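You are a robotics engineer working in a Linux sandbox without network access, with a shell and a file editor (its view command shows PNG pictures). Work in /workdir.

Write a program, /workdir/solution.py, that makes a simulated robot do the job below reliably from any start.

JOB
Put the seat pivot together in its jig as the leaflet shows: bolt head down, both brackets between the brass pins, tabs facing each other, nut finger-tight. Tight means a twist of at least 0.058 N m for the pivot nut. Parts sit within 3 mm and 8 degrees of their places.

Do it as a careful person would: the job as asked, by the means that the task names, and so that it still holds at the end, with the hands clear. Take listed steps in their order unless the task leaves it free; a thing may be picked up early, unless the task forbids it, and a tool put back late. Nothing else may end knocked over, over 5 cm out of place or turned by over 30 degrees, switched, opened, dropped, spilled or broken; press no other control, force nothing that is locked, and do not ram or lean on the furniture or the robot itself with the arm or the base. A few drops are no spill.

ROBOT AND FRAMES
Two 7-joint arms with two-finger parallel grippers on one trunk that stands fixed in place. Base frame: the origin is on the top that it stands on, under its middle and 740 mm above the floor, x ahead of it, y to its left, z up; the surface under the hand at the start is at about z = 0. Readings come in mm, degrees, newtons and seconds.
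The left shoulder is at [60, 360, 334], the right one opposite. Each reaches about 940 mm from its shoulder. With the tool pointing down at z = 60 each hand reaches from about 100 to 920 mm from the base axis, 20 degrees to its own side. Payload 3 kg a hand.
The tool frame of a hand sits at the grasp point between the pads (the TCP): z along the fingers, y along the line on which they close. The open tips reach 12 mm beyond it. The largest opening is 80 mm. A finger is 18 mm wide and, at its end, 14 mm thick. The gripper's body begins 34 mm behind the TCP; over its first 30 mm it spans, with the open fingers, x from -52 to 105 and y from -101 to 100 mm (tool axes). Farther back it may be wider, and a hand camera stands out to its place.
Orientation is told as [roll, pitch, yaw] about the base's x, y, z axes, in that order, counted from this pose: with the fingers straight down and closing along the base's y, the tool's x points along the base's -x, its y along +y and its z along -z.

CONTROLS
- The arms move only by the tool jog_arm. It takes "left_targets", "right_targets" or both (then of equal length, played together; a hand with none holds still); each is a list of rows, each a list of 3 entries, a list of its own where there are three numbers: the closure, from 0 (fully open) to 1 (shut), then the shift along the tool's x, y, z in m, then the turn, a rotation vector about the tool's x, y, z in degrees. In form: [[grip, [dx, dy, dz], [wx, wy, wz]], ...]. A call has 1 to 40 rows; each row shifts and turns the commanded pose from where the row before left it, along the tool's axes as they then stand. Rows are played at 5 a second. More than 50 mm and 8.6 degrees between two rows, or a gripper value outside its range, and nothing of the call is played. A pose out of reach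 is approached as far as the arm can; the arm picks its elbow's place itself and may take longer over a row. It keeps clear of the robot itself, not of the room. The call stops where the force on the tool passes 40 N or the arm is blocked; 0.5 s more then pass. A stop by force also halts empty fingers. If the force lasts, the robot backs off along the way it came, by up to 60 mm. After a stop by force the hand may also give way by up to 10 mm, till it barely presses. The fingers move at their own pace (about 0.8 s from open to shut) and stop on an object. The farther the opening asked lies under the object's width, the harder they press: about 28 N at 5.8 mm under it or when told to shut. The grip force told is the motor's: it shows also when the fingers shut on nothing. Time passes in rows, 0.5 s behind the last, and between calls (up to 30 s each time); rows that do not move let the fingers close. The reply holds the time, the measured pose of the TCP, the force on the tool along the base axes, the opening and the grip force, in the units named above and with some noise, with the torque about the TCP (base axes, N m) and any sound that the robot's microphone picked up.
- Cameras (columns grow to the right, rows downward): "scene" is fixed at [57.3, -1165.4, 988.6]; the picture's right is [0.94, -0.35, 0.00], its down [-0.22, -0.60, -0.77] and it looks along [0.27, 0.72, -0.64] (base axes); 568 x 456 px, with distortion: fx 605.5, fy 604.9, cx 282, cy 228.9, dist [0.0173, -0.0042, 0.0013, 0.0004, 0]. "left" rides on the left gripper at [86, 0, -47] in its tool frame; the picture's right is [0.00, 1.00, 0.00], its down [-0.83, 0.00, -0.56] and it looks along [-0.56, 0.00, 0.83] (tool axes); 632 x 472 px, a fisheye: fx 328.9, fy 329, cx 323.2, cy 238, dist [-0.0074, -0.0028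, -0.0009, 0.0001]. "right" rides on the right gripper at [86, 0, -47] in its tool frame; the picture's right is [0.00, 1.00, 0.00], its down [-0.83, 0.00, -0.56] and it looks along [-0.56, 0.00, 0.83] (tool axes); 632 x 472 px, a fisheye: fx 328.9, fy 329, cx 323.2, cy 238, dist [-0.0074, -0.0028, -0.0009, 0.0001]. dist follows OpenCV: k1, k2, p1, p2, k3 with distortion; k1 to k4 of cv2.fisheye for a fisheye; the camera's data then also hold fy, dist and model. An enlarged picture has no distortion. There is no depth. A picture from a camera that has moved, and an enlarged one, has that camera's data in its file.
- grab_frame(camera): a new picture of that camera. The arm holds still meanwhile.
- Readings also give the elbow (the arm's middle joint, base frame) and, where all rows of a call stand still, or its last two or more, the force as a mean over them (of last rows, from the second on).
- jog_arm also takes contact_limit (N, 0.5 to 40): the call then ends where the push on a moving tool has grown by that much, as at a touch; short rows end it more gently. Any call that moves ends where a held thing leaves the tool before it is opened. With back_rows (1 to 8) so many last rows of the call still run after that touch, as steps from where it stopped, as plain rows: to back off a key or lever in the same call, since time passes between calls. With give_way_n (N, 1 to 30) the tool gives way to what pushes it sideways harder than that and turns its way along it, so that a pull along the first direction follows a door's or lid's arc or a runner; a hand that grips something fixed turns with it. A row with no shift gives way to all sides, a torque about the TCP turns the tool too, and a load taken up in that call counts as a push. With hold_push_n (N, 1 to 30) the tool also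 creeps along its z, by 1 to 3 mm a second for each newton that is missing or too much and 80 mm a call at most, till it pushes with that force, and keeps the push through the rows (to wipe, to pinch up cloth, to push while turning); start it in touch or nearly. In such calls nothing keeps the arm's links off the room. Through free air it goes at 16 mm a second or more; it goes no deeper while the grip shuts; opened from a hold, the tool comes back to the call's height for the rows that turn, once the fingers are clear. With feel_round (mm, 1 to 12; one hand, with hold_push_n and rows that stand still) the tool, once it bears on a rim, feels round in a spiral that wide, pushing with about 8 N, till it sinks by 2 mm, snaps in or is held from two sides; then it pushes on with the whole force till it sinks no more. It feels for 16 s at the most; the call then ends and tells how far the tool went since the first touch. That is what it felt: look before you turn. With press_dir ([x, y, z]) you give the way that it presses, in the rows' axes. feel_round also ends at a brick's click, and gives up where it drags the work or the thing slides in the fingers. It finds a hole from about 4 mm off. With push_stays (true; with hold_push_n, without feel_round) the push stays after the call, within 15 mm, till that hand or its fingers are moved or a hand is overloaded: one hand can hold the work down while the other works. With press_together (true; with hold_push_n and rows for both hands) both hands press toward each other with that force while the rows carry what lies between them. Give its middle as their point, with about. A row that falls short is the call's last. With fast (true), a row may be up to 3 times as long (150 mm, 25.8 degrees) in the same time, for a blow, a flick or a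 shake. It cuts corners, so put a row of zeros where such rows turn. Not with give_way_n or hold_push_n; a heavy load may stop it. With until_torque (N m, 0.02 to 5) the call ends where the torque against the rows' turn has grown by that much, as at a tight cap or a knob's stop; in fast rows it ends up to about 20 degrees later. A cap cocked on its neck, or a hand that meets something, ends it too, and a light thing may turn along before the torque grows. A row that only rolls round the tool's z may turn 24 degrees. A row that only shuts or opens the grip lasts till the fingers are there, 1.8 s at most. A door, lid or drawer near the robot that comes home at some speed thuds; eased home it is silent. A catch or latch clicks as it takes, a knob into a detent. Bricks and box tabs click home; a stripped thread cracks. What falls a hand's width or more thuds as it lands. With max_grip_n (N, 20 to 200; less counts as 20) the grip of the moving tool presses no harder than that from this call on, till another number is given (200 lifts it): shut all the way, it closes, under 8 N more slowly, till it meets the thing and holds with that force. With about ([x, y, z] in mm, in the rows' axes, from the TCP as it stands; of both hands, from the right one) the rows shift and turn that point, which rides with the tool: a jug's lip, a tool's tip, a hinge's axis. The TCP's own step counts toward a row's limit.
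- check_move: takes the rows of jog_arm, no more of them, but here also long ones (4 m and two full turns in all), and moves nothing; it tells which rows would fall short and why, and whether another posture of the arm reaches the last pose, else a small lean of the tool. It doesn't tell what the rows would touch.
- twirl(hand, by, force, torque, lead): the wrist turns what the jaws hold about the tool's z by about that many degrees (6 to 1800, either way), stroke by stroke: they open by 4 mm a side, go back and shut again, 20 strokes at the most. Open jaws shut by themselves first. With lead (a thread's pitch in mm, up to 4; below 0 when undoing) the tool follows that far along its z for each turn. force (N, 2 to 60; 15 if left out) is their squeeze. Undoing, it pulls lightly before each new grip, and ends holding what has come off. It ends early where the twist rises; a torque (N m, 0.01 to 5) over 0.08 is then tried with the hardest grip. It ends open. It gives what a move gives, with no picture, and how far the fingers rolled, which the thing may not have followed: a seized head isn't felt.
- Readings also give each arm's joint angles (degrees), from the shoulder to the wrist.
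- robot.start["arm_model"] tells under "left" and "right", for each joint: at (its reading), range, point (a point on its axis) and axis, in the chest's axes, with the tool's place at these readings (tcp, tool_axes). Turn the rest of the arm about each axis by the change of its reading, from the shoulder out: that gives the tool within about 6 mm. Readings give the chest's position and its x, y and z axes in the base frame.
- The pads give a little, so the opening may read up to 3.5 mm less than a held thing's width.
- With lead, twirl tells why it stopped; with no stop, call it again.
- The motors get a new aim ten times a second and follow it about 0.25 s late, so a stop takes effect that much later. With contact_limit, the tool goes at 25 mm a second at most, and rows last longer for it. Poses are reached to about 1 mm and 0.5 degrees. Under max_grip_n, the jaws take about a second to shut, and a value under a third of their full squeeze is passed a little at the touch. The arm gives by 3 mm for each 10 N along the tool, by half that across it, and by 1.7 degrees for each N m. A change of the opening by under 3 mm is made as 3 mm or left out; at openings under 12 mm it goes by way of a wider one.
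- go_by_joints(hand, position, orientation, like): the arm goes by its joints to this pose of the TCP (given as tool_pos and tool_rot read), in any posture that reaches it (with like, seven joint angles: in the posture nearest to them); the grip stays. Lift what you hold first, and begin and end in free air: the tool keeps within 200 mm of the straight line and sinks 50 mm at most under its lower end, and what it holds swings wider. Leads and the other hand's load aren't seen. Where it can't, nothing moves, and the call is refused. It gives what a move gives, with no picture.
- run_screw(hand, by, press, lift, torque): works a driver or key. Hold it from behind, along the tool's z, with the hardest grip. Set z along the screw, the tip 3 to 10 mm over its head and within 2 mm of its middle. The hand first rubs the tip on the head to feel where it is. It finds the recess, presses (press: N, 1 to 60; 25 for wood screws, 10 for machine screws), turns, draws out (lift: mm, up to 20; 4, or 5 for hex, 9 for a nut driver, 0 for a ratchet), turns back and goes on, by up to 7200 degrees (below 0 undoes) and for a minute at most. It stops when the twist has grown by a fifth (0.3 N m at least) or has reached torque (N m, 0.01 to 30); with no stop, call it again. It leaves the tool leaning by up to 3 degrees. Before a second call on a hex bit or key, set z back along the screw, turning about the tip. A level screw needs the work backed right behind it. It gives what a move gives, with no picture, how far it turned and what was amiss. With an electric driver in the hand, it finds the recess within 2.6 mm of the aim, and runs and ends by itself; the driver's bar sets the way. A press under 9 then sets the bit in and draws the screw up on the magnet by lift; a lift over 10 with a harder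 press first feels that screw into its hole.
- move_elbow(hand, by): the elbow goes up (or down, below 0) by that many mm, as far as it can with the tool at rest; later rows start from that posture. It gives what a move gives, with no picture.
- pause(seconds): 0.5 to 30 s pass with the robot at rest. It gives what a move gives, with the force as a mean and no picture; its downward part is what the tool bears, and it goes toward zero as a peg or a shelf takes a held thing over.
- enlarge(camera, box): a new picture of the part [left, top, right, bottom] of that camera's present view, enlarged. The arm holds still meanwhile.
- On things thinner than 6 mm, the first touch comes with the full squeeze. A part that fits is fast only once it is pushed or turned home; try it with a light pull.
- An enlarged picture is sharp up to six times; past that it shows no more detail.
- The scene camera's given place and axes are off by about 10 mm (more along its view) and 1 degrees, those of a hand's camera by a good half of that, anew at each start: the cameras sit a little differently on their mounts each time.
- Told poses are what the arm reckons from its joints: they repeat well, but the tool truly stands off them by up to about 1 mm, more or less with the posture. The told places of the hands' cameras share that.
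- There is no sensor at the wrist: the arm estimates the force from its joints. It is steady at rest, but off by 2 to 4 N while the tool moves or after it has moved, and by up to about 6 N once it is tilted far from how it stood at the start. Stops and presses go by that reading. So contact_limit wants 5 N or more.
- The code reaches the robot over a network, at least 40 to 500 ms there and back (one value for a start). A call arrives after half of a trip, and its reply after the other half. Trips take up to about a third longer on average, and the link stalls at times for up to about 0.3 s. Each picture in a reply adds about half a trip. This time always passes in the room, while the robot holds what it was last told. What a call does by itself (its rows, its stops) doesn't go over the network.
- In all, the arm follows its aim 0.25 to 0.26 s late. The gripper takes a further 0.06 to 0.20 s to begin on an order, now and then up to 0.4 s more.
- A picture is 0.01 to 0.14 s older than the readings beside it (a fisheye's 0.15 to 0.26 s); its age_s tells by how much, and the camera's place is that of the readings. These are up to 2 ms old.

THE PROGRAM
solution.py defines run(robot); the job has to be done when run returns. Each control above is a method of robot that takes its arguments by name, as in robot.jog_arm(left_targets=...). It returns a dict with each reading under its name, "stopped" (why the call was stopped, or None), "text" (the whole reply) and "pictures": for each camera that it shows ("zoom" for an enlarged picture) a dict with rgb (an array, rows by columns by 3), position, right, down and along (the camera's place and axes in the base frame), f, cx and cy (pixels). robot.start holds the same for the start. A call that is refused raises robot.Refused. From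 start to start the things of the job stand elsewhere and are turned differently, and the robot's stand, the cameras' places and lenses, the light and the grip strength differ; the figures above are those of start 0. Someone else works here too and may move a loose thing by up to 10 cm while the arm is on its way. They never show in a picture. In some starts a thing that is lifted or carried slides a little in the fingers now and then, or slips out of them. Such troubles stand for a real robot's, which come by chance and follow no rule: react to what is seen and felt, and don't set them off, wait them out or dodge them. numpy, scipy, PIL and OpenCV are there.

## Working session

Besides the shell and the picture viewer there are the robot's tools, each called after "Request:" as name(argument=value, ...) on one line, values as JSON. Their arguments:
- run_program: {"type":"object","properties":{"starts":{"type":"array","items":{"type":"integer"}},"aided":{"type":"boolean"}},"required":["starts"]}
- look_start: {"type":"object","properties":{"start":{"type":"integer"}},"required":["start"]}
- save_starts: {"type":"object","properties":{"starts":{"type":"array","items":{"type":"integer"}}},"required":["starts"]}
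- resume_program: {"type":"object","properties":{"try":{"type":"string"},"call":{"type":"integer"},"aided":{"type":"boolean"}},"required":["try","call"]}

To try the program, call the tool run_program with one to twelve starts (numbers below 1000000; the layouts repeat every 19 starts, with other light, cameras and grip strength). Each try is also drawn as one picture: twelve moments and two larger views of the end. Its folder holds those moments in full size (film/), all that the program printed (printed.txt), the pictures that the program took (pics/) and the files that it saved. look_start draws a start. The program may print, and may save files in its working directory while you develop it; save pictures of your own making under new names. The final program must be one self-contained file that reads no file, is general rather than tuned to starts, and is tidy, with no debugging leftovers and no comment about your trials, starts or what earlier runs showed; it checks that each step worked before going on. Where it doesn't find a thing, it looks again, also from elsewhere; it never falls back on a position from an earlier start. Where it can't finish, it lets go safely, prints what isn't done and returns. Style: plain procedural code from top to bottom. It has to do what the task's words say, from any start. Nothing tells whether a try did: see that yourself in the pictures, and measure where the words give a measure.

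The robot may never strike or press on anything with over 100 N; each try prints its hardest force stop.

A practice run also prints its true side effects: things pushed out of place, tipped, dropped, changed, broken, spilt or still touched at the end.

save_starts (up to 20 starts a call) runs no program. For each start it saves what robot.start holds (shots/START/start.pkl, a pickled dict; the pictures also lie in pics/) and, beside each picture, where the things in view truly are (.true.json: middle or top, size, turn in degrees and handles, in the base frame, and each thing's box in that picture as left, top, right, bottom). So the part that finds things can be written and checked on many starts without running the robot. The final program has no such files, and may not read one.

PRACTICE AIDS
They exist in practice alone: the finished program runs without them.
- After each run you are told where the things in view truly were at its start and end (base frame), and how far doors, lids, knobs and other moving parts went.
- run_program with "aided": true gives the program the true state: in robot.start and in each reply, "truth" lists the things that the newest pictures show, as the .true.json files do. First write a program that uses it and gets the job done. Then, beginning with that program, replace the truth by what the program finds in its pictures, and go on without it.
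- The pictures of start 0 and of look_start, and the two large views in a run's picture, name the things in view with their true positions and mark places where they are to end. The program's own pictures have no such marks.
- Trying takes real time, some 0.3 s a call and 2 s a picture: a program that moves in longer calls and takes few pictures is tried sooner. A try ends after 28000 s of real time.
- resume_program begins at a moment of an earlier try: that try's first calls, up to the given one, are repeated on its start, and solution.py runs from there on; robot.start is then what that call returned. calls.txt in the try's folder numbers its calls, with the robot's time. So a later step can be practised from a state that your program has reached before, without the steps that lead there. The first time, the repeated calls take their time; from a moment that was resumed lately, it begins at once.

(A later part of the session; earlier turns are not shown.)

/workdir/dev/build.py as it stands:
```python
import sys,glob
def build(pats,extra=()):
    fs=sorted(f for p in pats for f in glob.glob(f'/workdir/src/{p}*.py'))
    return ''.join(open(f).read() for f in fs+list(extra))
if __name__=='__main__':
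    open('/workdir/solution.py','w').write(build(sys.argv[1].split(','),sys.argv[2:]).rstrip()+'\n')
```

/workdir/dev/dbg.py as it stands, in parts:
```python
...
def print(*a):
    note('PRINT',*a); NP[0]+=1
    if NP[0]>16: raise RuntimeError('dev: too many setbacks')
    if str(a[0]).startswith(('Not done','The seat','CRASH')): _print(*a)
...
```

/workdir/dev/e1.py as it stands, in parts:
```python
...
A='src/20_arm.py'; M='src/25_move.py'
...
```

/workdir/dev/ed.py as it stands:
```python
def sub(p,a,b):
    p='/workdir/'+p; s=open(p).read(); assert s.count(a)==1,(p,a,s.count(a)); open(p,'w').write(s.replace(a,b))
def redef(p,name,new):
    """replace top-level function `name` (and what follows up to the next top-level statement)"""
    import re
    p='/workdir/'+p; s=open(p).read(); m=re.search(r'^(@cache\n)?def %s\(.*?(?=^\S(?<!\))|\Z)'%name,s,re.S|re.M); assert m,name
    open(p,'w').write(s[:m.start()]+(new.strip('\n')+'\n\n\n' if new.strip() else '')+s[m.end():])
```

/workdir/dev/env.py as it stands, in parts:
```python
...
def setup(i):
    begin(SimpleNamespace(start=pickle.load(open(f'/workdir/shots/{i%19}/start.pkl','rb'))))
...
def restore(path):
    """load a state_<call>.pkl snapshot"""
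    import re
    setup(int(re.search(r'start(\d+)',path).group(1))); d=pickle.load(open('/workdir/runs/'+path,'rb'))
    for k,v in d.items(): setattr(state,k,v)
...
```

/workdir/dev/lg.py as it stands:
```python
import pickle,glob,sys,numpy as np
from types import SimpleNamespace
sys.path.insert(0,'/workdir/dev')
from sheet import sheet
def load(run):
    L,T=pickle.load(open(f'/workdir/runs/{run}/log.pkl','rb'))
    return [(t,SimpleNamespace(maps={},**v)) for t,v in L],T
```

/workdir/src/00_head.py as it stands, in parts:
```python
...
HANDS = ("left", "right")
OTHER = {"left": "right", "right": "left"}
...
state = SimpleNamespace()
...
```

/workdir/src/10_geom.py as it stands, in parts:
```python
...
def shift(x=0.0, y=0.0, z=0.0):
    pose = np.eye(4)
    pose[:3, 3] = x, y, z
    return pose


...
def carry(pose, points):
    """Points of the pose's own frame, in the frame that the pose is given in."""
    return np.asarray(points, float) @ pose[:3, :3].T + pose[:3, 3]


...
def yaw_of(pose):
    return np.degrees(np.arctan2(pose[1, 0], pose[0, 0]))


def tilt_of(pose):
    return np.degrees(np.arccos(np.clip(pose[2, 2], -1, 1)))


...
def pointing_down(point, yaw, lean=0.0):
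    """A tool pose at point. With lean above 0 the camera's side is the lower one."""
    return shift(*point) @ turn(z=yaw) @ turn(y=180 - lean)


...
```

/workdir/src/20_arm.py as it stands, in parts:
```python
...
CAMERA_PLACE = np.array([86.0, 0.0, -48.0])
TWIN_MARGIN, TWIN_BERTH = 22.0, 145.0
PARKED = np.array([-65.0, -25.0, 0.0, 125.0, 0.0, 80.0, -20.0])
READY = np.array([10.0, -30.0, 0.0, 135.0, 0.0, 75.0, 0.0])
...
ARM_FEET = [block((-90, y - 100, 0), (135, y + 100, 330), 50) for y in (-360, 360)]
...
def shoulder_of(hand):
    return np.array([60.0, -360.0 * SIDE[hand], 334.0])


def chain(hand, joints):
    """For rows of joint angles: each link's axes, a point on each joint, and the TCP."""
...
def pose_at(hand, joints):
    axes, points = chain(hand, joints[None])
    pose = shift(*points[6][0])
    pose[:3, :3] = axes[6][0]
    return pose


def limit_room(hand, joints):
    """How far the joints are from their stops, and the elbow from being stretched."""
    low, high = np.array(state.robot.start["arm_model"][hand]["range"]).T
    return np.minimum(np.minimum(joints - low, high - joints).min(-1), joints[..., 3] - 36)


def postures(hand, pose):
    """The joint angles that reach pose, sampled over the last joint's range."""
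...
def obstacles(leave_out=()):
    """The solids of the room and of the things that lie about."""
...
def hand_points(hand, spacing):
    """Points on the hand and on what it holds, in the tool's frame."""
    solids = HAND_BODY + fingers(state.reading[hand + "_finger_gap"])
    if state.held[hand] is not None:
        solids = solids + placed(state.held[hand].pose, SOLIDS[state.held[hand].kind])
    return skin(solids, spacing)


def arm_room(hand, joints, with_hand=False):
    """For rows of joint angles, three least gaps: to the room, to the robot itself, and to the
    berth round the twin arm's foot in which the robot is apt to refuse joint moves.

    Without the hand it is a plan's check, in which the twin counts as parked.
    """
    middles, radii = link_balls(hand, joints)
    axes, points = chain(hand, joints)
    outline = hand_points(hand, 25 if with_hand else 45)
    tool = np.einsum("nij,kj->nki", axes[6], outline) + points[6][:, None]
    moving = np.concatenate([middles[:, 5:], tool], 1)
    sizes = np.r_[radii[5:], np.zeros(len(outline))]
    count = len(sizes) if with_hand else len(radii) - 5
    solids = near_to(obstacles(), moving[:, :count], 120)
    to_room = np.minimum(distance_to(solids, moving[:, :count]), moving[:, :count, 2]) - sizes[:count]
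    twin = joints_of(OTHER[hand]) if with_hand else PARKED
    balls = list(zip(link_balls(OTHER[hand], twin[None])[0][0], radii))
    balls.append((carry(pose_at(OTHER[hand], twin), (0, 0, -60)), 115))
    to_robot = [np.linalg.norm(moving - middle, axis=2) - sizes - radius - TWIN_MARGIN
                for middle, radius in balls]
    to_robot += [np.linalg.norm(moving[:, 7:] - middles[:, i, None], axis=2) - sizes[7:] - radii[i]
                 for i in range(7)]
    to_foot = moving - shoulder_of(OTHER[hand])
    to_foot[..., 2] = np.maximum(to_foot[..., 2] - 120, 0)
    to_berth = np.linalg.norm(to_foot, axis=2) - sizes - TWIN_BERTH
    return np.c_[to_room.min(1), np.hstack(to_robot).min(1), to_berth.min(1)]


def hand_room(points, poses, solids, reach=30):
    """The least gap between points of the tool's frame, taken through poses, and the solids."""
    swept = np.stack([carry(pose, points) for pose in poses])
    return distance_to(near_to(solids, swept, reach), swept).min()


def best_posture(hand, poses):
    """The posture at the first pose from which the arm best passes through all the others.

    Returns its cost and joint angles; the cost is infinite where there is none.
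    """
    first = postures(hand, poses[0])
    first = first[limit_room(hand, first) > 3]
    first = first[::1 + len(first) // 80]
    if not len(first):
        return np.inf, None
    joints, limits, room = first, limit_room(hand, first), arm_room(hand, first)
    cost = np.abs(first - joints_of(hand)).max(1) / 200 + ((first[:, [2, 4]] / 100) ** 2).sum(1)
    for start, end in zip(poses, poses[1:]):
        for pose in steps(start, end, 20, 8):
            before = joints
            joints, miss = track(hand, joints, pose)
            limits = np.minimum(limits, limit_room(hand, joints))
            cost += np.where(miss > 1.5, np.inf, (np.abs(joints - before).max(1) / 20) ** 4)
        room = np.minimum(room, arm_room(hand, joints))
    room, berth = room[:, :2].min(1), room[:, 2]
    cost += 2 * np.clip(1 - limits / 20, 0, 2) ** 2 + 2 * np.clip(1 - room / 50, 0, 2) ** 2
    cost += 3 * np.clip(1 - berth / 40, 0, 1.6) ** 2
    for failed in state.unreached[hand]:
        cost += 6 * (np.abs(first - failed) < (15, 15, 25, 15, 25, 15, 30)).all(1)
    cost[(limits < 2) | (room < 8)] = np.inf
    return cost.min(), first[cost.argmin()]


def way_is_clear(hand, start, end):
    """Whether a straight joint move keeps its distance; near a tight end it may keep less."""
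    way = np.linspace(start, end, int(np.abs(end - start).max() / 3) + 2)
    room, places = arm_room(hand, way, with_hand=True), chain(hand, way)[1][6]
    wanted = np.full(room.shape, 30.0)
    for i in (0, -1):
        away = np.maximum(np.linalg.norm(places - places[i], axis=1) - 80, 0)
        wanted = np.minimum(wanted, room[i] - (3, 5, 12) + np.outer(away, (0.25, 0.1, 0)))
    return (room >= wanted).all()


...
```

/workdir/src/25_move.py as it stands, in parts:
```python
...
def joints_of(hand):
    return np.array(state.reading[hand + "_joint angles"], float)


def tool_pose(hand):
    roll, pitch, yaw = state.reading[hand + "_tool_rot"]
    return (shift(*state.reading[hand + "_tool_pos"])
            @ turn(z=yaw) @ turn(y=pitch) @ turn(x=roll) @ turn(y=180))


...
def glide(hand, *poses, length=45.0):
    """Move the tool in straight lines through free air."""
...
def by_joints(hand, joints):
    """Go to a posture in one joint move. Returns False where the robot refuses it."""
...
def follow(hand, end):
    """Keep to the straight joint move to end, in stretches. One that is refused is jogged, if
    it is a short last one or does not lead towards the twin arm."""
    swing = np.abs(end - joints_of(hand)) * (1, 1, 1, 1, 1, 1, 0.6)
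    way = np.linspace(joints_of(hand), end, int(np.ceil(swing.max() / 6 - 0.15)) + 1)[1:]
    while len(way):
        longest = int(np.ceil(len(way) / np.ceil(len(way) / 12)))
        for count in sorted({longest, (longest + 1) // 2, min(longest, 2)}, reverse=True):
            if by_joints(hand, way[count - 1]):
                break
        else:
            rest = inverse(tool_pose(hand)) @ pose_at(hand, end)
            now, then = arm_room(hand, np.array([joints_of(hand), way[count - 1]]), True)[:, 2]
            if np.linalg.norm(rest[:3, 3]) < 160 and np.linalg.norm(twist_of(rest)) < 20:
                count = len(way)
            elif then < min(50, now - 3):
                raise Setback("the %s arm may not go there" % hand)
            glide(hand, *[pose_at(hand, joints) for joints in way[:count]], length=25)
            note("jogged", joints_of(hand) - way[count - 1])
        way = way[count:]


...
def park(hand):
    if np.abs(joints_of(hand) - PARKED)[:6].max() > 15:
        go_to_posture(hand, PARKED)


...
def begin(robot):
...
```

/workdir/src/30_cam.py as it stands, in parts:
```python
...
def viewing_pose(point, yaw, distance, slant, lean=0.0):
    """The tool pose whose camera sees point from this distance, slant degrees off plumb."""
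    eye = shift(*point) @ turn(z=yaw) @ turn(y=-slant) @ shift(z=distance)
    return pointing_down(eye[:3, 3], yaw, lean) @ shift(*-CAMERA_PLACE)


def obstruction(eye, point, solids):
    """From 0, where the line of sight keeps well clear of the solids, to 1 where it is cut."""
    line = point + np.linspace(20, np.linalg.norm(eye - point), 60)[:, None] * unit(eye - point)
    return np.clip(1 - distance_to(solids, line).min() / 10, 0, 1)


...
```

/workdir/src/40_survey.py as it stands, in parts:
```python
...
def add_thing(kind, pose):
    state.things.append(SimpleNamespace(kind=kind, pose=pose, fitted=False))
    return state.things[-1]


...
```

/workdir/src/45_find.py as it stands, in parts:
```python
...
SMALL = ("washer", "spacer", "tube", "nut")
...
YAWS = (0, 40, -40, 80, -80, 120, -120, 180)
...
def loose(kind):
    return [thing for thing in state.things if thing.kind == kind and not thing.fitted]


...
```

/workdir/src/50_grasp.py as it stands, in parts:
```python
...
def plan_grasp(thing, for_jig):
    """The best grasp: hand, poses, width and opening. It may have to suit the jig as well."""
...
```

```bash
cd /workdir && for s in 13 16 18; do echo == $s; grep "refused" runs/028_start$s/notes.txt | awk '{c[$1]=$0} END{for(k in c) print c[k]}' | sed 's/  */ /g; s/\.[0-9]*//g' | cut -c1-170 | sort | head -6; done; grep "lower" runs/028_start1/notes.txt | cut -c1-150| head -20;  sed -n '/fit lower/,/put/p' runs/028_start1/notes.txt | grep "refused\|jogged\|grasp" | sed 's/  */ /g; s/\.[0-9]*//g' | head -14
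```

```text
== 13
c103 167s refused [ 57 22 0 121 0 36 -2] [65 49 9 67 -8 64 35 ] [ 303 -361 177] [119 45 15]
c104 169s refused [61 37 5 91 -4 52 18 ] [63 43 7 79 -6 58 26] [ 323 -323 166] [103 47 31]
c109 182s refused [ 82 45 -20 53 14 83 105] [ 84 48 -21 63 17 70 103] [ 303 -362 227] [62 30 17]
c111 186s refused [ 63 46 13 62 -9 72 115] [ 62 47 12 68 2 62 107] [ 284 -371 203] [189 34 5]
c119 200s refused [-30 -26 36 171 18 58 -13] [-54 -28 51 168 -51 22 -14] [ 407 -454 184 ] [105 37 368]
c120 202s refused [-42 -27 44 169 -16 40 -14] [-52 -27 50 168 -45 25 -14 ] [ 400 -456 184] [106 40 371]
== 16
c103 157s refused [ 56 21 1 122 0 35 -2] [64 51 10 62 -9 66 35 ] [ 308 -369 177] [120 47 17]
c104 159s refused [60 37 6 92 -4 51 16] [62 42 7 80 -6 57 23] [ 332 -317 163] [101 52 38]
c109 170s refused [ 78 48 -15 47 11 85 107] [ 81 51 -16 64 14 65 105 ] [ 308 -365 177] [68 33 22]
c110 171s refused [ 79 49 -14 56 11 75 106] [ 80 50 -16 60 13 70 105] [ 308 -369 215] [72 33 23]
c112 173s refused [ 79 49 -14 56 11 75 106] [ 76 50 -10 59 8 70 87] [ 311 -369 213] [81 35 4]
== 18
c125 207s refused [ 55 21 2 121 -1 35 -1] [ 69 40 6 75 -4 64 -103 ] [ 255 -350 221] [183 11 -2 ]
c126 211s refused [ 60 31 6 98 -4 49 -51] [ 65 34 5 89 -3 55 -72] [ 301 -297 192] [125 59 47]
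c129 218s refused [ 37 9 8 108 11 57 52] [64 43 12 86 22 42 97 ] [ 221 -366 143] [107 14 -46]
c130 220s refused [50 26 10 97 16 50 75] [60 37 11 90 20 44 89] [ 275 -335 177] [114 23 -10]
c159 296s refused [ 104 19 -94 156 -156 -30 94] [ 64 -6 -59 144 -90 21 65] [ 567 -297 233] [ 37 156 508]
c105 162s  ===== fit lower bracket cpu 71 real 483
c117 182s [9] lower bracket [0.78, 0.67, 0.53, 0.51] [ 219.76 -293.87   22.27] 0.22
c128 232s  PRINT Setback with the lower bracket: the left hand did not get there: None
c128 232s  ===== fit lower bracket cpu 169 real 780
c141 254s [10] lower bracket [0.77, 0.65, 0.51, 0.49] [ 219.57 -293.63   21.82] 0.26
c152 304s  PRINT Setback with the lower bracket: the left hand did not get there: None
c152 304s  ===== fit lower bracket cpu 256 real 1039
c165 325s [11] lower bracket [0.78, 0.67, 0.53, 0.5] [ 219.45 -293.68   22.19] 0.27
c177 373s [12] before grasp lower bracket 0.75 [ 0.42 -0.87  0.04]
c185 382s [13] held lower bracket 0.55 [0.53 1.18 1.25] [-0.06 -0.08  0.86] 20.90
c193 396s [14] held lower bracket 0.61 [ 0.08 -0.31 -0.09] [-0.08  0.1  -0.31] 20.90
c202 404s [17] held lower bracket 0.54 [-0.42  0.23  0.23] [-0.  -0.   0.1] 20.90
c208 414s [19] on bolt lower bracket 0.41 17.12 [ 0.15 -2.62] 11.24
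c117 182s grasp cost 5
c125 227s refused [ 60 39 19 62 -12 80 -79] [ 61 52 15 75 -15 53 -77 ] [ 282 -345 86] [26 34 21]
c125 227s refused [ 60 39 19 62 -12 80 -79] [ 61 47 17 70 -14 64 -77] [ 287 -356 182] [102 36 25]
c125 227s refused [ 60 39 19 62 -12 80 -79] [ 60 44 17 67 -13 69 -78] [ 287 -356 231] [126 36 26]
c126 230s jogged [-18 9 32 -1 -27 6 10]
c126 230s refused [ 42 54 50 66 -41 75 -67] [ 61 52 15 75 -15 53 -77 ] [ 282 -345 86] [26 34 21]
c126 230s refused [ 42 54 50 66 -41 75 -67] [ 61 50 16 73 -14 58 -77] [ 285 -352 134] [71 31 24]
c141 254s grasp cost 5
c149 299s refused [ 44 46 48 62 -33 84 -70] [ 43 61 42 74 -43 60 -65 ] [ 281 -345 86] [26 35 21]
c149 299s refused [ 44 46 48 62 -33 84 -70] [ 44 54 45 68 -38 72 -67 ] [ 292 -355 207 ] [111 40 30 ]
c150 302s jogged [-10 17 30 -2 -29 13 8 ]
c150 302s refused [ 34 71 76 65 -68 85 -59] [ 43 61 42 74 -43 60 -65 ] [ 281 -345 86] [26 35 21]
c150 302s refused [ 34 71 76 65 -68 85 -59] [ 43 58 44 71 -40 66 -66] [ 290 -352 146] [82 45 28]
c165 325s grasp cost 6
```

```bash
cd /workdir && cat > dev/e_bound.py <<'E'
import pickle
def note(*a,**k): pass
def run(robot):
    begin(robot); rng=np.random.default_rng(1); out=[]
    for hand in HANDS:
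        raised = shift(z=max(0, 430 - tool_pose(hand)[2, 3])) @ tool_pose(hand)
        glide(hand, raised, shift(x=min(0, 480 - raised[0, 3])) @ raised)
    add_thing("unknown", np.eye(4)); park('right'); state.things=[]
    home=np.array([52,10,5,115,0,60,0.])
    by_joints('left',np.array([10,-10,0,125,0,65,0.])); by_joints('left',home)
    P=np.array([[62,42,7,80,-6,57,23],[65,34,5,89,-3,55,-72],[73,41,-6,83,5,56,54],[61,47,17,70,-14,64,-77],[72,61,-1,46,-11,50,-153],[80,50,-16,60,13,70,105],[50,1,44,139,-1,40,95.]])
    R=[]
    while len(R)<30:
        pose=pointing_down((rng.uniform(110,260),rng.uniform(-450,-200),rng.uniform(150,330)),rng.uniform(-180,180),rng.choice([0,-25,-45,15]))
        J=postures('left',pose); J=J[limit_room('left',J)>5]; J=J[(np.abs(J[:,[2,4]])<60).all(1)]
        if len(J):
            j=J[rng.integers(len(J))]
            if arm_room('left',j[None],True)[0,1]<10 and arm_room('left',np.linspace(home,j,20),True)[:,0].min()>20: R.append(j)
    for k,tw in enumerate([PARKED,[-65,10,0,110,0,60,-20],[-100,0,0,110,0,70,-20],[-135,-10,0,120,0,70,-20]]):
        by_joints('right',np.array(tw,float))
        for j in list(P)+(R if k==0 else R[:8]):
            lo,hi=0,1
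            for t in range(8):
                m=1 if t==0 else (lo+hi)/2
                try: ok=by_joints('left',home+m*(j-home))
                except Setback as e: print(k,e); break
                if ok and np.abs(joints_of('left')-home-m*(j-home)).max()>8: print('other posture',k,joints_of('left'),home+m*(j-home))
                if ok: lo=m
                else: hi=m
                if lo==1: break
            out.append((k,joints_of('right'),j,lo,hi,joints_of('left'),home)); pickle.dump(out,open('out.pkl','wb'))
            if not by_joints('left',home): glide('left',pose_at('left',home+.5*lo*(j-home))); by_joints('left',home)
E
python3 dev/build.py 0,1,2,3,4,5,6 dev/e_bound.py
```

```text
(no output)
```

Request:
run_program(starts=[7], aided=true)

```text
start 7: the program ran to its end; ended at 728 s after 615 calls; force stops 0; side effects: none; picture: runs/029_start7/film.png
truly, at the start (base frame, mm): pivot bolt middle [284.0, 225.0, 58.0], turned -81.0 degrees; lower hinge bracket middle [351.0, -316.0, 36.0], turned -97.0 degrees; leather pivot washer middle [239.0, 217.0, 18.0], turned -81.0 degrees; pivot spacer middle [426.0, 165.0, 6.0], turned -161.0 degrees; pivot tube middle [427.0, 74.0, 24.0], turned -155.0 degrees; pivot spacer middle [545.0, 157.0, 6.0], turned 107.0 degrees; leather pivot washer middle [248.0, 163.0, 18.0], turned -81.0 degrees; upper hinge bracket middle [343.0, -449.0, 11.0], turned 27.0 degrees; pivot nut middle [320.0, 53.0, 13.0], turned 39.0 degrees; leaflet middle [661.0, -92.0, 133.0], turned -88.0 degrees
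truly, at the end (base frame, mm): pivot bolt middle [284.0, 225.0, 58.0], turned -81.0 degrees; lower hinge bracket middle [351.0, -316.0, 36.0], turned -97.0 degrees; leather pivot washer middle [239.0, 217.0, 18.0], turned -81.0 degrees; pivot spacer middle [426.0, 165.0, 6.0], turned -161.0 degrees; pivot tube middle [427.0, 74.0, 24.0], turned -155.0 degrees; pivot spacer middle [545.0, 157.0, 6.0], turned 107.0 degrees; leather pivot washer middle [248.0, 163.0, 18.0], turned -81.0 degrees; upper hinge bracket middle [343.0, -449.0, 11.0], turned 27.0 degrees; pivot nut middle [320.0, 53.0, 13.0], turned 39.0 degrees; leaflet middle [661.0, -92.0, 133.0], turned -88.0 degrees; bracket rest middle [333.0, -384.0, 21.0], turned -97.0 degrees; hardware board middle [276.0, 147.0, 15.0], turned -81.0 degrees
other posture 1 [ 61.1   2.9  23.7 132.9   0.2  45.3  70.5] [ 50.5    3.25  34.25 133.    -0.75  45.    71.25]
other posture 1 [ 6.35e+01  1.70e+00  2.59e+01  1.36e+02 -1.00e-01  4.25e+01  8.27e+01] [ 50.25    2.125  39.125 136.     -0.875  42.5    83.125]
other posture 1 [ 63.6   1.7  26.  136.2   0.   42.4  83.4] [ 50.234375    2.0546875  39.4296875 136.1875     -0.8828125  42.34375
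  83.8671875]
other posture 2 [ 60.8   1.9  28.7 136.   -0.5  42.5  83. ] [ 50.25    2.125  39.125 136.     -0.875  42.5    83.125]
other posture 2 [ 60.9   1.8  28.8 136.2  -0.3  42.4  83.5] [ 50.234375    2.0546875  39.4296875 136.1875     -0.8828125  42.34375
  83.8671875]
other posture 3 [ 59.2   3.1  25.6 132.9  -0.2  45.1  71. ] [ 50.5    3.25  34.25 133.    -0.75  45.    71.25]
other posture 3 [ 6.160e+01  1.900e+00  2.770e+01  1.359e+02 -1.000e-01  4.280e+01
  8.270e+01] [ 50.25    2.125  39.125 136.     -0.875  42.5    83.125]
other posture 3 [ 61.7   1.8  27.9 136.    0.   42.8  82.8] [ 50.234375    2.0546875  39.4296875 136.1875     -0.8828125  42.34375
  83.8671875]
```

```bash
cd /workdir && cat > dev/t2.py <<'E'
exec(open('/workdir/dev/env.py').read())
setup(0); state.things=[]
out=pickle.load(open('/workdir/runs/029_start7/out.pkl','rb'))
for k in range(4): print(k,[round(o[3],2) for o in out if o[0]==k][:15])
def segd(a,b,c,d):
    t=np.linspace(0,1,40)[:,None]; return np.linalg.norm((a+t*(b-a))[:,None]-(c+t*(d-c)),axis=2).min()
def segs(h,j):
    ax,p=chain(h,j[None]); s,e,w,t=p[0][0],p[3][0],p[4][0],p[6][0]; R=ax[6][0]; fl=t-R[:,2]*207; b=t-R[:,2]*70; c=t+R@CAMERA_PLACE
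    return dict(col=(s*(1,1,0),s),up=(s,e),fore=(e,w),link6=(w,fl),axis=(fl,t),bar=(b-80*R[:,1],b+80*R[:,1]),cam=(c,c))
print('fore col/up, link6, axis, bar, cam, elbow-origin')
for k,tw,j,lo,hi,got,home in out:
    if k==0 and lo<1:
        q=home+(lo+hi)/2*(j-home); A=segs('left',q); B=segs('right',tw)
        print([int(segd(*A['fore'],*B[b])) for b in('col','up')],[int(min(segd(*A[a],*B['col']),segd(*A[a],*B['up']))) for a in('link6','axis','bar','cam')],int(np.linalg.norm(A['fore'][0][:2])),A['link6'][0].round().astype(int),q.round().astype(int))
E
python3 dev/t2.py
```

```text
0 [1, 1, 0.91, 0.77, 0.8, 0.93, 0.48, 0.87, 0.76, 0.63, 0.84, 0.83, 0.79, 0.57, 0.65]
1 [1, 1, 0.91, 0.78, 0.79, 0.91, 0.88, 0.88, 0.77, 0.64, 0.87, 0.85, 0.77, 0.58, 0.67]
2 [1, 1, 0.99, 0.87, 0.8, 0.94, 0.88, 1, 0.77, 0.7, 1, 1, 0.77, 0.64, 0.95]
3 [1, 1, 1, 1, 0.98, 1, 0.88, 1, 0.91, 0.77, 1, 1, 0.9, 0.66, 0.95]
fore col/up, link6, axis, bar, cam, elbow-origin
[284, 279] [278, 282, 254, 211] 190 [ 300 -217  385] [71 38 -5 86  5 56 49]
[275, 261] [256, 255, 219, 329] 217 [ 289 -235  425] [ 59  39  14  80 -11  63 -60]
[278, 268] [270, 286, 303, 397] 189 [ 314 -278  411] [  68   51    0   59   -9   52 -124]
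[269, 250] [252, 271, 237, 204] 162 [ 293 -273  436] [ 78  47 -15  64  12  69  98]
[330, 296] [239, 239, 168, 254] 275 [184 -75 447] [ 51   6  24 127   0  50  46]
[267, 254] [214, 214, 168, 282] 192 [ 179 -127  391] [  99   19  -25  118   13   46 -114]
[263, 242] [238, 230, 180, 295] 172 [ 244 -196  428] [  86   29  -18   96   12   59 -144]
[256, 224] [198, 198, 212, 313] 198 [ 235 -215  452] [ 69  29   6  90 -21  61 -57]
[258, 244] [238, 199, 166, 273] 189 [ 228 -177  404] [ 79  26  -8 103  20  45 -53]
[252, 245] [190, 190, 172, 170] 171 [ 173 -137  369] [103  24 -29 117   0  44  76]
[272, 241] [237, 231, 165, 281] 181 [ 249 -206  455] [  81   29  -12   92    8   62 -158]
[267, 241] [235, 236, 185, 300] 200 [ 264 -232  451] [ 66  34   7  82 -12  90 -11]
[281, 272] [264, 204, 220, 139] 218 [ 225 -137  382] [ 68  22   4 113  23  36  72]
[294, 251] [245, 246, 183, 295] 217 [ 273 -227  488] [ 59  33  15  80 -14  94  -5]
[314, 272] [257, 256, 178, 276] 244 [ 277 -190  485] [ 51  27  23  91 -11  78  11]
[270, 226] [202, 202, 181, 282] 189 [ 187 -160  464] [108  20 -36 107  15  61 -49]
[308, 284] [273, 211, 206, 160] 246 [ 246 -136  436] [ 56  19  16 110  16  50  64]
[295, 271] [243, 243, 175, 277] 243 [ 262 -172  441] [ 52  26  21 100 -14  64  12]
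[255, 238] [190, 190, 201, 292] 238 [ 232 -190  417] [ 50  30  28  99 -28  50 -79]
[250, 242] [206, 206, 235, 325] 167 [ 221 -175  385] [ 90  28 -19 105  -7  45 -71]
[312, 311] [229, 157, 157, 115] 280 [187 -75 324] [  33   25   43  129  -36   11 -169]
[311, 271] [249, 249, 177, 269] 243 [ 265 -174  478] [ 53  24  20  97 -12  68  17]
[290, 271] [256, 244, 170, 272] 192 [ 220 -132  417] [100  20 -31 114  18  45  -6]
[275, 237] [212, 203, 141, 258] 252 [ 252 -217  470] [  44   35   38   87  -25   47 -150]
[284, 266] [269, 214, 234, 159] 139 [ 301 -243  429] [ 89  45 -33  76  45  81  46]
[274, 256] [238, 237, 161, 271] 202 [ 241 -172  420] [ 74  25  -3 103   5  70   3]
[292, 249] [215, 215, 178, 291] 245 [ 227 -164  473] [  52   21   24  103   -7   71 -105]
[267, 265] [259, 165, 139, 156] 224 [ 288 -223  359] [57 42 17 86 21 81 41]
[271, 259] [259, 214, 237, 148] 177 [ 291 -245  419] [74 41 -8 77 27 66 59]
[329, 296] [269, 237, 178, 290] 267 [ 246 -119  459] [  45   15   26  113    0   39 -148]
[257, 229] [186, 186, 206, 315] 220 [ 209 -177  436] [ 62  23  15 103 -24  74 -19]
[247, 230] [192, 192, 207, 300] 235 [ 230 -200  417] [ 51  31  28  97 -21  72 -76]
[289, 232] [207, 207, 204, 293] 237 [ 236 -201  500] [ 51  27  28  91 -15  70 -66]
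```

```bash
cd /workdir && python3 - <<'E'
s=open('dev/t2.py').read()
s=s[:s.index("print('fore col")]+'''
for k,tw,j,lo,hi,got,home in out:
    if k==3:
        q=home+(lo+hi)/2*(j-home); state.reading['right_joint angles']=tw; print(round(lo,2),arm_room('left',q[None],True)[0,1:].round())
for p in (PARKED,[-135,-10,0,120,0,70,-20],[-145,-10,0,125,0,65,-20],[-145,-15,0,125,0,70,-20]):
    p=np.array(p,float); P=pose_at('right',p); print(P[:3,3],np.linalg.norm((P[:3,3]-shoulder_of('right'))[:2]),tilt_of(P),chain('right',p[None])[1][3])
print(state.robot.start['arm_model']['left']['range'])
'''
open('dev/t2.py','w').write(s.replace("for k in range(4): print","for k in range(0): print"))
E
python3 dev/t2.py | tr '\n' ';'; python3 - <<'E'
import cv2,glob,numpy as np
f=sorted(glob.glob('/workdir/runs/029_start7/film/*'))
a=[cv2.imread(f[-1])]+[cv2.resize(cv2.imread(f'/workdir/shots/{i}/pics/000_scene.png'),(498,400)) for i in (2,9)]
cv2.imwrite('/workdir/v/a.png',np.hstack(a))
E
```

```text
1 [71. 49.];1 [95. 58.];1 [84. 22.];1 [56. 28.];0.98 [60. 32.];1 [44. 30.];0.88 [  1. -25.];1 [ 13. -49.];0.91 [-14. -52.];0.77 [ -9. -57.];1 [ 29. -33.];1 [ 11. -44.];0.9 [ -7. -42.];0.66 [ 19. -25.];0.95 [-23. -85.];[ 238.2 -742.2  462.8] 421.7151735346722 179.99999914622634 [[  35.2 -306.7  655.3]];[-296.  -716.   398.7] 503.4324436869137 179.99999879258172 [[  41.4 -378.6  659.5]];[-347.3 -645.2  365. ] 497.26201229643823 179.99999914622634 [[  38.4 -375.1  659.5]];[-329.1 -632.4  399.8] 474.960690622608 179.99999914622634 [[  61.7 -358.8  660.6]];[[-164.0, 164.0], [-99.0, 99.0], [-164.0, 164.0], [6.0, 174.0], [-164.0, 164.0], [-33.0, 179.0], [-209.0, 119.0]];
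```

View /workdir/v/a.png

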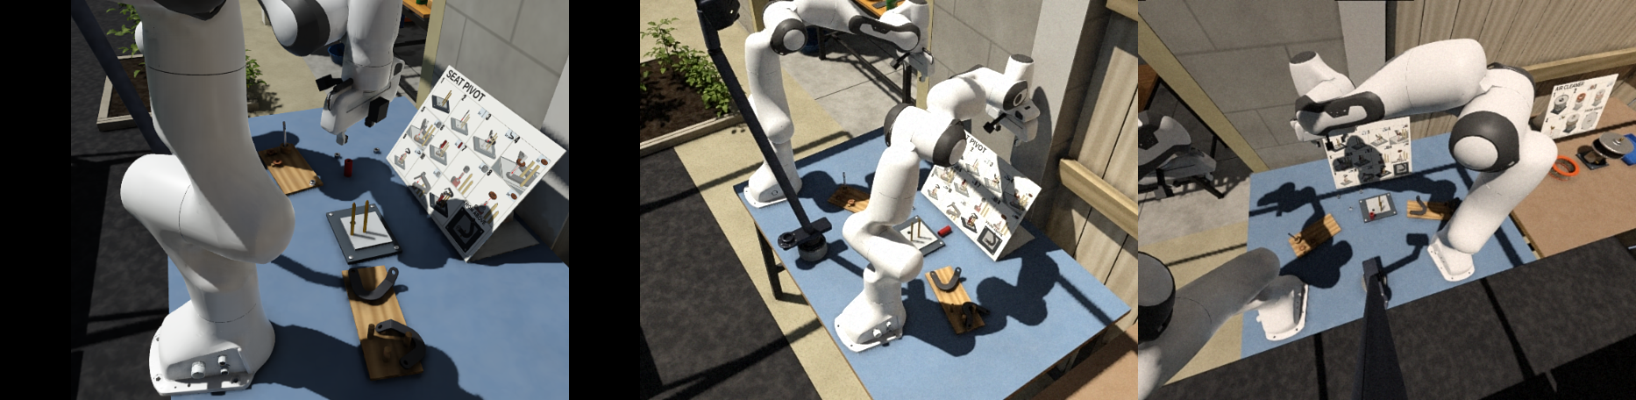

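```bash
cd /workdir && cat > dev/e1.py <<'E'
from ed import *
A='src/20_arm.py'; M='src/25_move.py'
sub(A,'TWIN_MARGIN, TWIN_BERTH = 22.0, 145.0\n','TWIN_MARGIN = 22.0\n')
sub(A,'[-65.0, -25.0, 0.0, 125.0, 0.0, 80.0, -20.0]','[-142.0, -15.0, 0.0, 125.0, 0.0, 70.0, -20.0]')
sub(A,'''three least gaps: to the room, to the robot itself, and to the
    berth round the twin arm's foot in which the robot is apt to refuse joint moves.
''','''two least gaps: to the room, and to the robot itself.
''')
sub(A,'''    to_foot = moving - shoulder_of(OTHER[hand])
    to_foot[..., 2] = np.maximum(to_foot[..., 2] - 120, 0)
    to_berth = np.linalg.norm(to_foot, axis=2) - sizes - TWIN_BERTH
''','')
sub(A,', to_berth.min(1)]',']')
sub(A,'''    room, berth = room[:, :2].min(1), room[:, 2]
''','''    room = room.min(1)
''')
sub(A,'''    cost += 3 * np.clip(1 - berth / 40, 0, 1.6) ** 2
''','')
sub(A,'room[i] - (3, 5, 12) + np.outer(away, (0.25, 0.1, 0))','room[i] - (3, 5) + np.outer(away, (0.25, 0.1))')
sub(M,'True)[:, 2]','True)[:, 1]')
sub(M,'then < min(50, now - 3)','then < min(70, now - 3)')
sub(M,'does not lead towards the twin arm','does not lead closer to the robot itself')
E
cd dev && python3 e1.py; cd ..; sed -n '/fit spacer/,$p' runs/028_start15/notes.txt | grep -v '^  \|^$' | tail -42 | sed 's/  */ /g; s/\.[0-9]*//g' | cut -c1-150
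```

```text
c434 764s [67] second 0 spacer [ 380 -267 18] 90
c434 764s PRINT Looking for the spacer again
c453 785s PRINT Could not look at a spacer: no place to look from
c458 824s [68] small [(npfloat64(1), 'nut'), (npfloat64(1), 'nut'), (npfloat64(0), 'spacer')] [216 24 13]
c461 828s [69] small [(npfloat64(0), 'spacer')] [463 203 8]
c464 833s [70] second 0 spacer [455 204 8] 90
c472 848s [71] small [] [323 250 8]
c480 867s refused [ 63 48 15 47 -11 85 34] [ 61 54 14 65 -13 61 37 ] [ 309 -363 132] [81 46 20]
c480 867s refused [ 63 48 15 47 -11 85 34] [ 62 51 15 56 -12 73 35 ] [ 313 -372 230] [162 31 21]
c481 869s jogged [ -8 2 16 -0 -13 1 4 ]
c481 869s refused [ 53 54 31 56 -26 75 40] [ 61 54 14 65 -13 61 37 ] [ 309 -363 132] [81 46 20]
c481 869s refused [ 53 54 31 56 -26 75 40] [ 61 52 15 61 -13 67 36] [ 312 -369 181] [123 51 21]
c483 872s PRINT Trying another view: the left hand did not get there: None
c488 883s refused [ 77 40 -12 60 7 80 107] [ 79 49 -12 74 11 57 105 ] [ 309 -342 132] [73 35 16]
c488 883s refused [ 77 40 -12 60 7 80 107] [ 78 44 -12 67 9 68 106] [ 310 -350 230] [79 40 20]
c489 886s jogged [-18 0 28 -0 -21 0 10]
c489 886s refused [ 60 45 16 67 -12 69 116] [ 79 49 -12 74 11 57 105 ] [ 309 -342 132] [73 35 16]
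c489 886s refused [ 60 45 16 67 -12 69 116] [ 78 46 -12 71 10 62 105] [ 310 -348 181] [76 41 19]
c491 888s PRINT Trying another view: the left hand did not get there: None
c494 890s [72] small [(npfloat64(0), 'spacer'), (npfloat64(0), 'spacer')] [ 296 -352 8 ]
c498 902s refused [ 64 53 14 40 -11 87 -154 ] [ 64 59 11 60 -10 61 -153 ] [ 315 -373 106] [76 47 31]
c498 902s refused [ 64 53 14 40 -11 87 -154 ] [ 64 56 12 52 -11 71 -153 ] [ 318 -383 188] [135 55 36 ]
c498 902s refused [ 64 53 14 40 -11 87 -154 ] [ 64 55 12 48 -11 76 -153 ] [ 317 -383 229] [155 62 36]
c499 904s jogged [ -9 3 21 -1 -18 2 5 ]
c499 904s refused [ 55 59 34 47 -29 79 -147] [ 64 59 11 60 -10 61 -153 ] [ 315 -373 106] [76 47 31]
c499 904s refused [ 55 59 34 47 -29 79 -147] [ 64 58 11 56 -10 66 -153 ] [ 317 -379 147 ] [113 47 34]
c501 907s PRINT Trying another view: the left hand did not get there: None
c503 910s refused [ 62 56 25 38 -20 88 -180] [ 57 62 24 58 -24 63 -177 ] [ 302 -380 106] [74 42 -2]
c503 910s refused [ 62 56 25 38 -20 88 -180] [ 59 59 24 50 -22 73 -178] [ 307 -388 187] [144 22 4]
c503 910s refused [ 62 56 25 38 -20 88 -180] [ 60 58 25 46 -22 78 -179] [ 307 -388 228] [163 23 4]
c504 914s jogged [-13 18 54 -4 -51 14 9]
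c504 914s refused [ 47 76 79 41 -73 93 -169] [ 57 62 24 58 -24 63 -177 ] [ 302 -380 106] [74 42 -2]
c504 914s refused [ 47 76 79 41 -73 93 -169] [ 58 60 24 54 -23 68 -177] [ 306 -385 146] [115 28 1]
c506 915s PRINT Trying another view: the left hand did not get there: None
c510 926s refused [ 35 17 9 99 -6 50 -95] [ 65 59 9 67 -8 28 -183 ] [ 314 -438 114] [80 47 -1]
c511 928s refused [ 52 40 9 81 -8 38 -143] [ 65 59 9 67 -8 28 -183 ] [ 314 -438 114] [80 47 -1]
c512 929s refused [ 58 50 10 74 -10 34 -162] [ 65 59 9 67 -8 28 -183 ] [ 314 -438 114] [80 47 -1]
c512 929s refused [ 58 50 10 74 -10 34 -162] [ 62 54 9 71 -8 31 -173] [ 354 -414 142 ] [88 64 35]
c512 929s PRINT Trying another view: the left arm may not go there
c512 929s (*arguments)
RuntimeError: dev: too many setbacks
c512 929s END cpu 369 real 1801
```

```bash
cd /workdir && cat > dev/t.py <<'E'
exec(open('/workdir/dev/env.py').read())
import glob
fs=sorted(glob.glob('/workdir/runs/028_start15/state_*'),key=lambda f:int(f.split('_')[-1][:-4]))
restore(fs[0].split('runs/')[1])
print([(t.kind,t.pose[:3,3].round().astype(int).tolist()) for t in state.things if t.kind in SMALL])
print([(round(m,2),k,p[:2,3].round().astype(int).tolist()) for m,k,p in state.leads if k=='spacer'])
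E
python3 dev/t.py; grep -v "refused\|jogged" runs/028_start15/notes.txt | sed -n '/fit tube/,$p' | sed -n '/fit spacer/,$p' | head -14 | sed 's/np.float64//g' | cut -c1-130
```

```text
[('tube', [251, 239, 24]), ('spacer', [234, -113, 5]), ('spacer', [181, -323, 5]), ('washer', [212, 116, 18]), ('washer', [242, 163, 18]), ('nut', [214, 26, 12])]
[(np.float64(0.68), 'spacer', [315, 267]), (np.float64(0.71), 'spacer', [326, 269]), (np.float64(0.57), 'spacer', [267, -180]), (np.float64(0.52), 'spacer', [267, -175]), (np.float64(1.26), 'spacer', [235, -113]), (np.float64(0.52), 'spacer', [238, -112]), (np.float64(0.83), 'spacer', [217, 25]), (np.float64(0.78), 'spacer', [393, -162]), (np.float64(0.77), 'spacer', [392, -160]), (np.float64(0.63), 'spacer', [298, -351]), (np.float64(1.2), 'spacer', [181, -323]), (np.float64(1.29), 'spacer', [234, -113]), (np.float64(0.75), 'spacer', [224, -127]), (np.float64(0.7), 'spacer', [391, -225]), (np.float64(0.69), 'spacer', [391, -170]), (np.float64(0.69), 'spacer', [392, -168]), (np.float64(0.71), 'spacer', [339, -555]), (np.float64(0.71), 'spacer', [336, -507]), (np.float64(0.59), 'spacer', [576, -620]), (np.float64(0.64), 'spacer', [463, -562]), (np.float64(0.63), 'spacer', [460, -561]), (np.float64(0.64), 'spacer', [338, -556]), (np.float64(0.76), 'spacer', [336, -507]), (np.float64(0.6), 'spacer', [477, -498])]
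c264 425s  ===== fit spacer cpu 172 real 1051
c264 425s  PRINT Could not look at a spacer: no place to look from
c270 436s [45] small [((1.15), 'nut'), ((1.08), 'nut'), ((0.51), 'spacer')] [216.8   25.1   13.15]
c277 449s [46] small [((0.37), 'spacer'), ((0.26), 'spacer'), ((0.05), 'tube')] [ 392.74 -161.65   18.88]
c280 453s [47] second 0 spacer [ 376.47 -160.68   18.74] 90.00
c283 458s [48] small [] [ 336.33 -506.84    8.84]
c290 470s [49] small [] [ 224.42 -126.61    8.86]
c290 470s  PRINT Looking for the spacer again
c308 490s  PRINT Could not look at a spacer: no place to look from
c311 523s [50] small [] [ 408.28 -223.59    8.93]
c314 528s [51] small [((0.38), 'spacer'), ((0.31), 'spacer')] [ 394.58 -197.54    8.98]
c317 531s [52] second 0 spacer [ 389.47 -195.33   19.23] 90.00
c325 548s [53] small [((1.16), 'nut'), ((1.11), 'nut'), ((0.52), 'spacer')] [216.78  24.95  13.15]
c330 557s [54] small [] [ 338.8  -556.24    8.86]
```

```bash
cd /workdir && cat > dev/t.py <<'E'
exec(open('/workdir/dev/env.py').read())
restore('028_start15/state_264.pkl'); state.unreached={h:[] for h in HANDS}
for h in HANDS: state.reading[h+'_joint angles']=PARKED if h=='right' else READY
t=loose('spacer')[0]; P=t.pose[:3,3]; print(P)
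for hand in HANDS:
  pts=hand_points(hand,12)
  for dist,slant in((185,22),(235,22),(315,22),(235,40),(315,40)):
    r=[]
    for yaw in YAWS:
        for lean in(0,-25,25,45):
            pose=viewing_pose(P,yaw,dist,slant,lean)
            if hand_room(pts,[pose],obstacles())>25:
                c,g=best_posture(hand,[pose]); o=obstruction(carry(pose,CAMERA_PLACE),P,obstacles([t])+ARM_FEET)
                if np.isfinite(c): r.append((round(float(c),1),yaw,lean,round(float(o),1)))
    print(hand,dist,slant,sorted(r)[:4])
t0=time.time(); p=plan_grasp(t,True); print(p and (p.hand,p.cost,tilt_of(p.poses[1]),yaw_of(p.poses[1]),best_posture(p.hand,p.poses)),time.time()-t0)
E
python3 dev/t.py; grep -n "def pointing_down" -A6 src/10_geom.py
```

```text
[ 181.  -322.6    5.2]
left 185 22 []
left 235 22 [(2.0, -120, 45, 0.0)]
left 315 22 [(1.2, -120, 45, 0.0), (1.3, 180, 45, 0.0), (1.7, -120, 25, 0.0), (1.8, 180, 25, 0.0)]
left 235 40 [(0.4, -120, 25, 0.0), (0.6, -120, 0, 0.0), (0.6, 180, 25, 0.0), (0.7, 180, 0, 0.0)]
left 315 40 [(0.3, -120, 0, 0.0), (0.5, -120, 25, 0.0), (0.5, 180, 0, 0.0), (0.6, 180, 25, 0.0)]
right 185 22 []
right 235 22 [(2.1, 180, 45, 0.0)]
right 315 22 [(0.8, 180, 45, 0.0), (1.2, -120, 45, 0.0), (2.0, 180, 25, 0.0), (2.3, 120, 45, 0.0)]
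right 235 40 [(1.2, 180, 45, 0.0), (1.6, -120, 45, 0.0), (2.9, 120, 45, 0.0), (3.6, -80, 45, 0.0)]
right 315 40 [(0.8, 180, 45, 0.0), (1.0, -120, 45, 0.0), (1.0, 120, 45, 0.0), (1.3, 180, 25, 0.0)]
grasp cost 9.069211601880752
('right', np.float64(9.069211601880752), np.float64(165.0), np.float64(14.689209376072332), (np.float64(4.90006446901365), array([-20.2,  17.7,  45.8, 163.8, 151.8, -20.9,  39. ]))) 102.94702172279358
60:def pointing_down(point, yaw, lean=0.0):
61-    """A tool pose at point. With lean above 0 the camera's side is the lower one."""
62-    return shift(*point) @ turn(z=yaw) @ turn(y=180 - lean)
63-
64-
65-def block(low, high, radius=0.0, pose=np.eye(4)):
66-    """A solid: a box in the frame of pose, with its upright edges rounded."""
```

```bash
cd /workdir && cat src/35_vision.py | sed -n '95,231p'; python3 - <<'E'
import cv2,numpy as np
a=[cv2.resize(cv2.imread(f'/workdir/runs/{r}/n/004.jpg'),(520,520)) for r in('028_start8','028_start12')]
cv2.imwrite('/workdir/v/a.png',np.hstack(a))
E
```

```text
        templates.append([])
        for pose in poses:
            edges = (shown_edges(view, kind, pose, blockers) if blockers is not None else
                     facing(EDGES[kind], carry(inverse(pose), camera_of(view)[:3, 3])))
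            edges = moved_edges(to_plane @ pose, edges)
            ends = np.stack([edges[:, :3], edges[:, :3] + 0.1 * edges[:, 3:6]]) - eye
            ends = eye[:2] - ends[..., :2] * eye[2] / ends[..., 2:]
            way = np.arctan2(*(ends[1] - ends[0]).T[::-1]) * 12 / np.pi
            rows = np.c_[np.round(way) % 12, np.round(ends[0] / cell)].astype(int)
            rows = rows[np.sort(np.unique(rows, axis=0, return_index=True)[1])]
            templates[-1].append(rows[::1 + len(rows) // 130])
    size = max(np.abs(rows[:, 1:]).max(initial=0) for each in templates for rows in each)
    maps = [edge_maps(*plan_of(view, plane, size + slide, cell, screens)) for view in views]
    found = []
    for i, pose in enumerate(poses):
        score = np.zeros((2 * slide + 1,) * 2, np.float32)
        for layers, each in zip(maps, templates):
            for way, x, y in each[i] + (0, size, size):
                score += layers[way, y:y + 2 * slide + 1, x:x + 2 * slide + 1]
        score /= max(1, sum(len(each[i]) for each in templates))
        for _ in range(min(count, 3)):
            y, x = np.unravel_index(score.argmax(), score.shape)
            found.append((float(score[y, x]), plane @ shift(cell * (x - slide), cell * (y - slide))
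                          @ to_plane @ pose))
            score[max(0, y - 4):y + 5, max(0, x - 4):x + 5] = -1
    best = []
    for score, pose in sorted(found, key=lambda pair: -pair[0]):
        if all(apart(kind, pose, other) > 3 * cell for _, other in best):
            best.append((score, pose))
            if len(best) == count:
                break
    return best


def apart(kind, one, other):
    """How far the thing's points lie apart in two poses, at the most."""
    points = EDGES[kind][::25, :3]
    return np.linalg.norm(carry(one, points) - carry(other, points), axis=1).max()


def edge_offsets(view, pixels, normals, sigma):
    """Look for edges across the model's. Returns their offsets, weights and supports."""
    blur = float(np.clip(round(sigma / 2) / 2, 1, 3))
    step = 0.6 * blur
    marks = step * np.arange(-int(3 * sigma / step) - 3, int(3 * sigma / step) + 4)
    sideways = np.c_[-normals[:, 1], normals[:, 0]]
    lines = []
    for side in (-3, -1.5, 0, 1.5, 3):
        at = pixels[:, None] + marks[:, None] * normals[:, None] + side * sideways[:, None]
        at = at.astype(np.float32)
        lines.append(cv2.remap(tone_of(view, blur), at[..., 0], at[..., 1], cv2.INTER_CUBIC,
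                               borderMode=cv2.BORDER_REPLICATE))
    profile = np.mean(lines, 0)
    slope = np.linalg.norm(profile[:, 2:] - profile[:, :-2], axis=2) * 2.1
    slant = np.linalg.norm(lines[3] - lines[1], axis=2)[:, 2:-2] * 0.83 * blur
    before, here, after = slope[:, :-2], slope[:, 1:-1], slope[:, 2:]
    peak = (here > before) & (here >= after)
    offset = marks[2:-2] + peak * step / 2 * (before - after) / np.minimum(
        before - 2 * here + after, -1e-9)
    votes = peak * here ** 2 / (here ** 2 + 0.12 ** 2 + (2.5 * slant) ** 2)
    votes *= np.exp(-offset ** 2 / (2 * sigma ** 2))
    total = votes.sum(1) + 1e-9
    mean = (votes * offset).sum(1) / total
    spread = (votes * (offset - mean[:, None]) ** 2).sum(1) / total
    return mean, total / (total + 0.2) / (1 + spread / (0.5 * sigma) ** 2), votes.max(1)


def nudged(pose, change):
    return pose @ shift(*change[:3]) @ turn(*change[3:6])


def refine(views, kind, pose, slack, start, blockers=(), about=None, mount_play=0.0, rounds=12,
           wobble=0.35):
    """Fit the thing's edges to those in the pictures, from at most about start mm off.

    slack tells how far it may shift along and turn about the axes of the pose about (its
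    own if none is given). Several views may each be off by about wobble mm. With mount_play
    the camera's seat on its hand is fitted too. Returns the share of the edges that the
    pictures bear out, and the pose.
    """
    hand = views[0].hand
    mount = state.mount[hand]
    about = pose if about is None else about
    inner = inverse(about) @ pose
    wobble *= len(views) > 1
    prior = np.r_[slack, mount_play * np.array([6, 6, 6, 0.7, 0.7, 0.7]), [wobble] * 2 * len(views)]
    free = np.flatnonzero(prior)
    x, support = np.zeros(len(prior)), [0.0]
    for done in np.minimum(1, np.arange(rounds) / (rounds - 3)):
        now = nudged(about, x) @ inner
        square, pull, support = np.diag(prior[free] ** -2.0), -x[free] / prior[free] ** 2, []
        for k, view in enumerate(views):
            edges = shown_edges(view, kind, now, list(blockers))
            if len(edges) < 8:
                continue
            seen = moved_edges(inverse(camera_of(view)) @ now, edges)
            scale = view.focal[0] / np.median(seen[:, 2])
            pixels = project(view, seen[:, :3])
            runs = (project(view, seen[:, :3] + 0.01 * seen[:, 3:6]) - pixels) / 0.01 / scale
            normals = unit(runs)[:, ::-1] * (-1, 1)
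            rates = normals[:, :, None] * view.focal[0] / seen[:, 2:3, None]
            rates = np.c_[rates[..., 0], -(rates[..., 0] * seen[:, :2]).sum(1) / seen[:, 2]]
            own = rates @ (inverse(camera_of(view)) @ nudged(about, x))[:3, :3]
            slopes = np.zeros((len(edges), len(prior)))
            slopes[:, :3] = rates @ (inverse(camera_of(view)) @ about)[:3, :3]
            slopes[:, 3:6] = np.radians(np.cross(carry(inner, edges[:, :3]), own))
            slopes[:, 6:12] = -np.c_[rates, np.radians(np.cross(seen[:, :3], rates))]
            slopes[:, 12 + 2 * k:14 + 2 * k] = scale * normals
            finest = max(1.0, 0.13 * scale)
            sigma = max(finest, start * scale) ** (1 - done) * finest ** done
            offsets, weights, votes = edge_offsets(
                view, pixels + scale * x[12 + 2 * k:14 + 2 * k], normals, sigma)
            weights *= np.minimum(1, (runs ** 2).sum(1) * 4) / sigma ** 2
            square += slopes[:, free].T @ (weights[:, None] * slopes[:, free])
            pull += slopes[:, free].T @ (weights * offsets)
            support += list(votes)
        x[free] += np.linalg.solve(square, pull)
        state.mount[hand] = nudged(mount, x[6:12])
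    return float(np.sum(support) / (len(support) + 10)), nudged(about, x) @ inner


def cell_for(view, point):
    return max(0.45, 2.2 * np.linalg.norm(camera_of(view)[:3, 3] - point) / view.focal[0])


def match(view, kind, poses, plane, reach, slack, blockers=(), about=None):
    """Search along the plane, then refine the first pose and the best finds about the plane's
    origin, or the pose about. Returns the best (support, pose)."""
    cell = cell_for(view, plane[:3, 3])
    guesses = [poses[0]] + [pose for _, pose in search([view], kind, poses, reach, cell, 3, plane,
                                                       list(blockers))]
    about = shift(*plane[:3, 3]) if about is None else about
    fits = [refine([view], kind, guess, slack, 1.5 * cell, blockers,
                   guess @ inverse(poses[0]) @ about) for guess in guesses]
    return max(fits, key=lambda fit: fit[0] + 0.02 * (fit is fits[0]))
```

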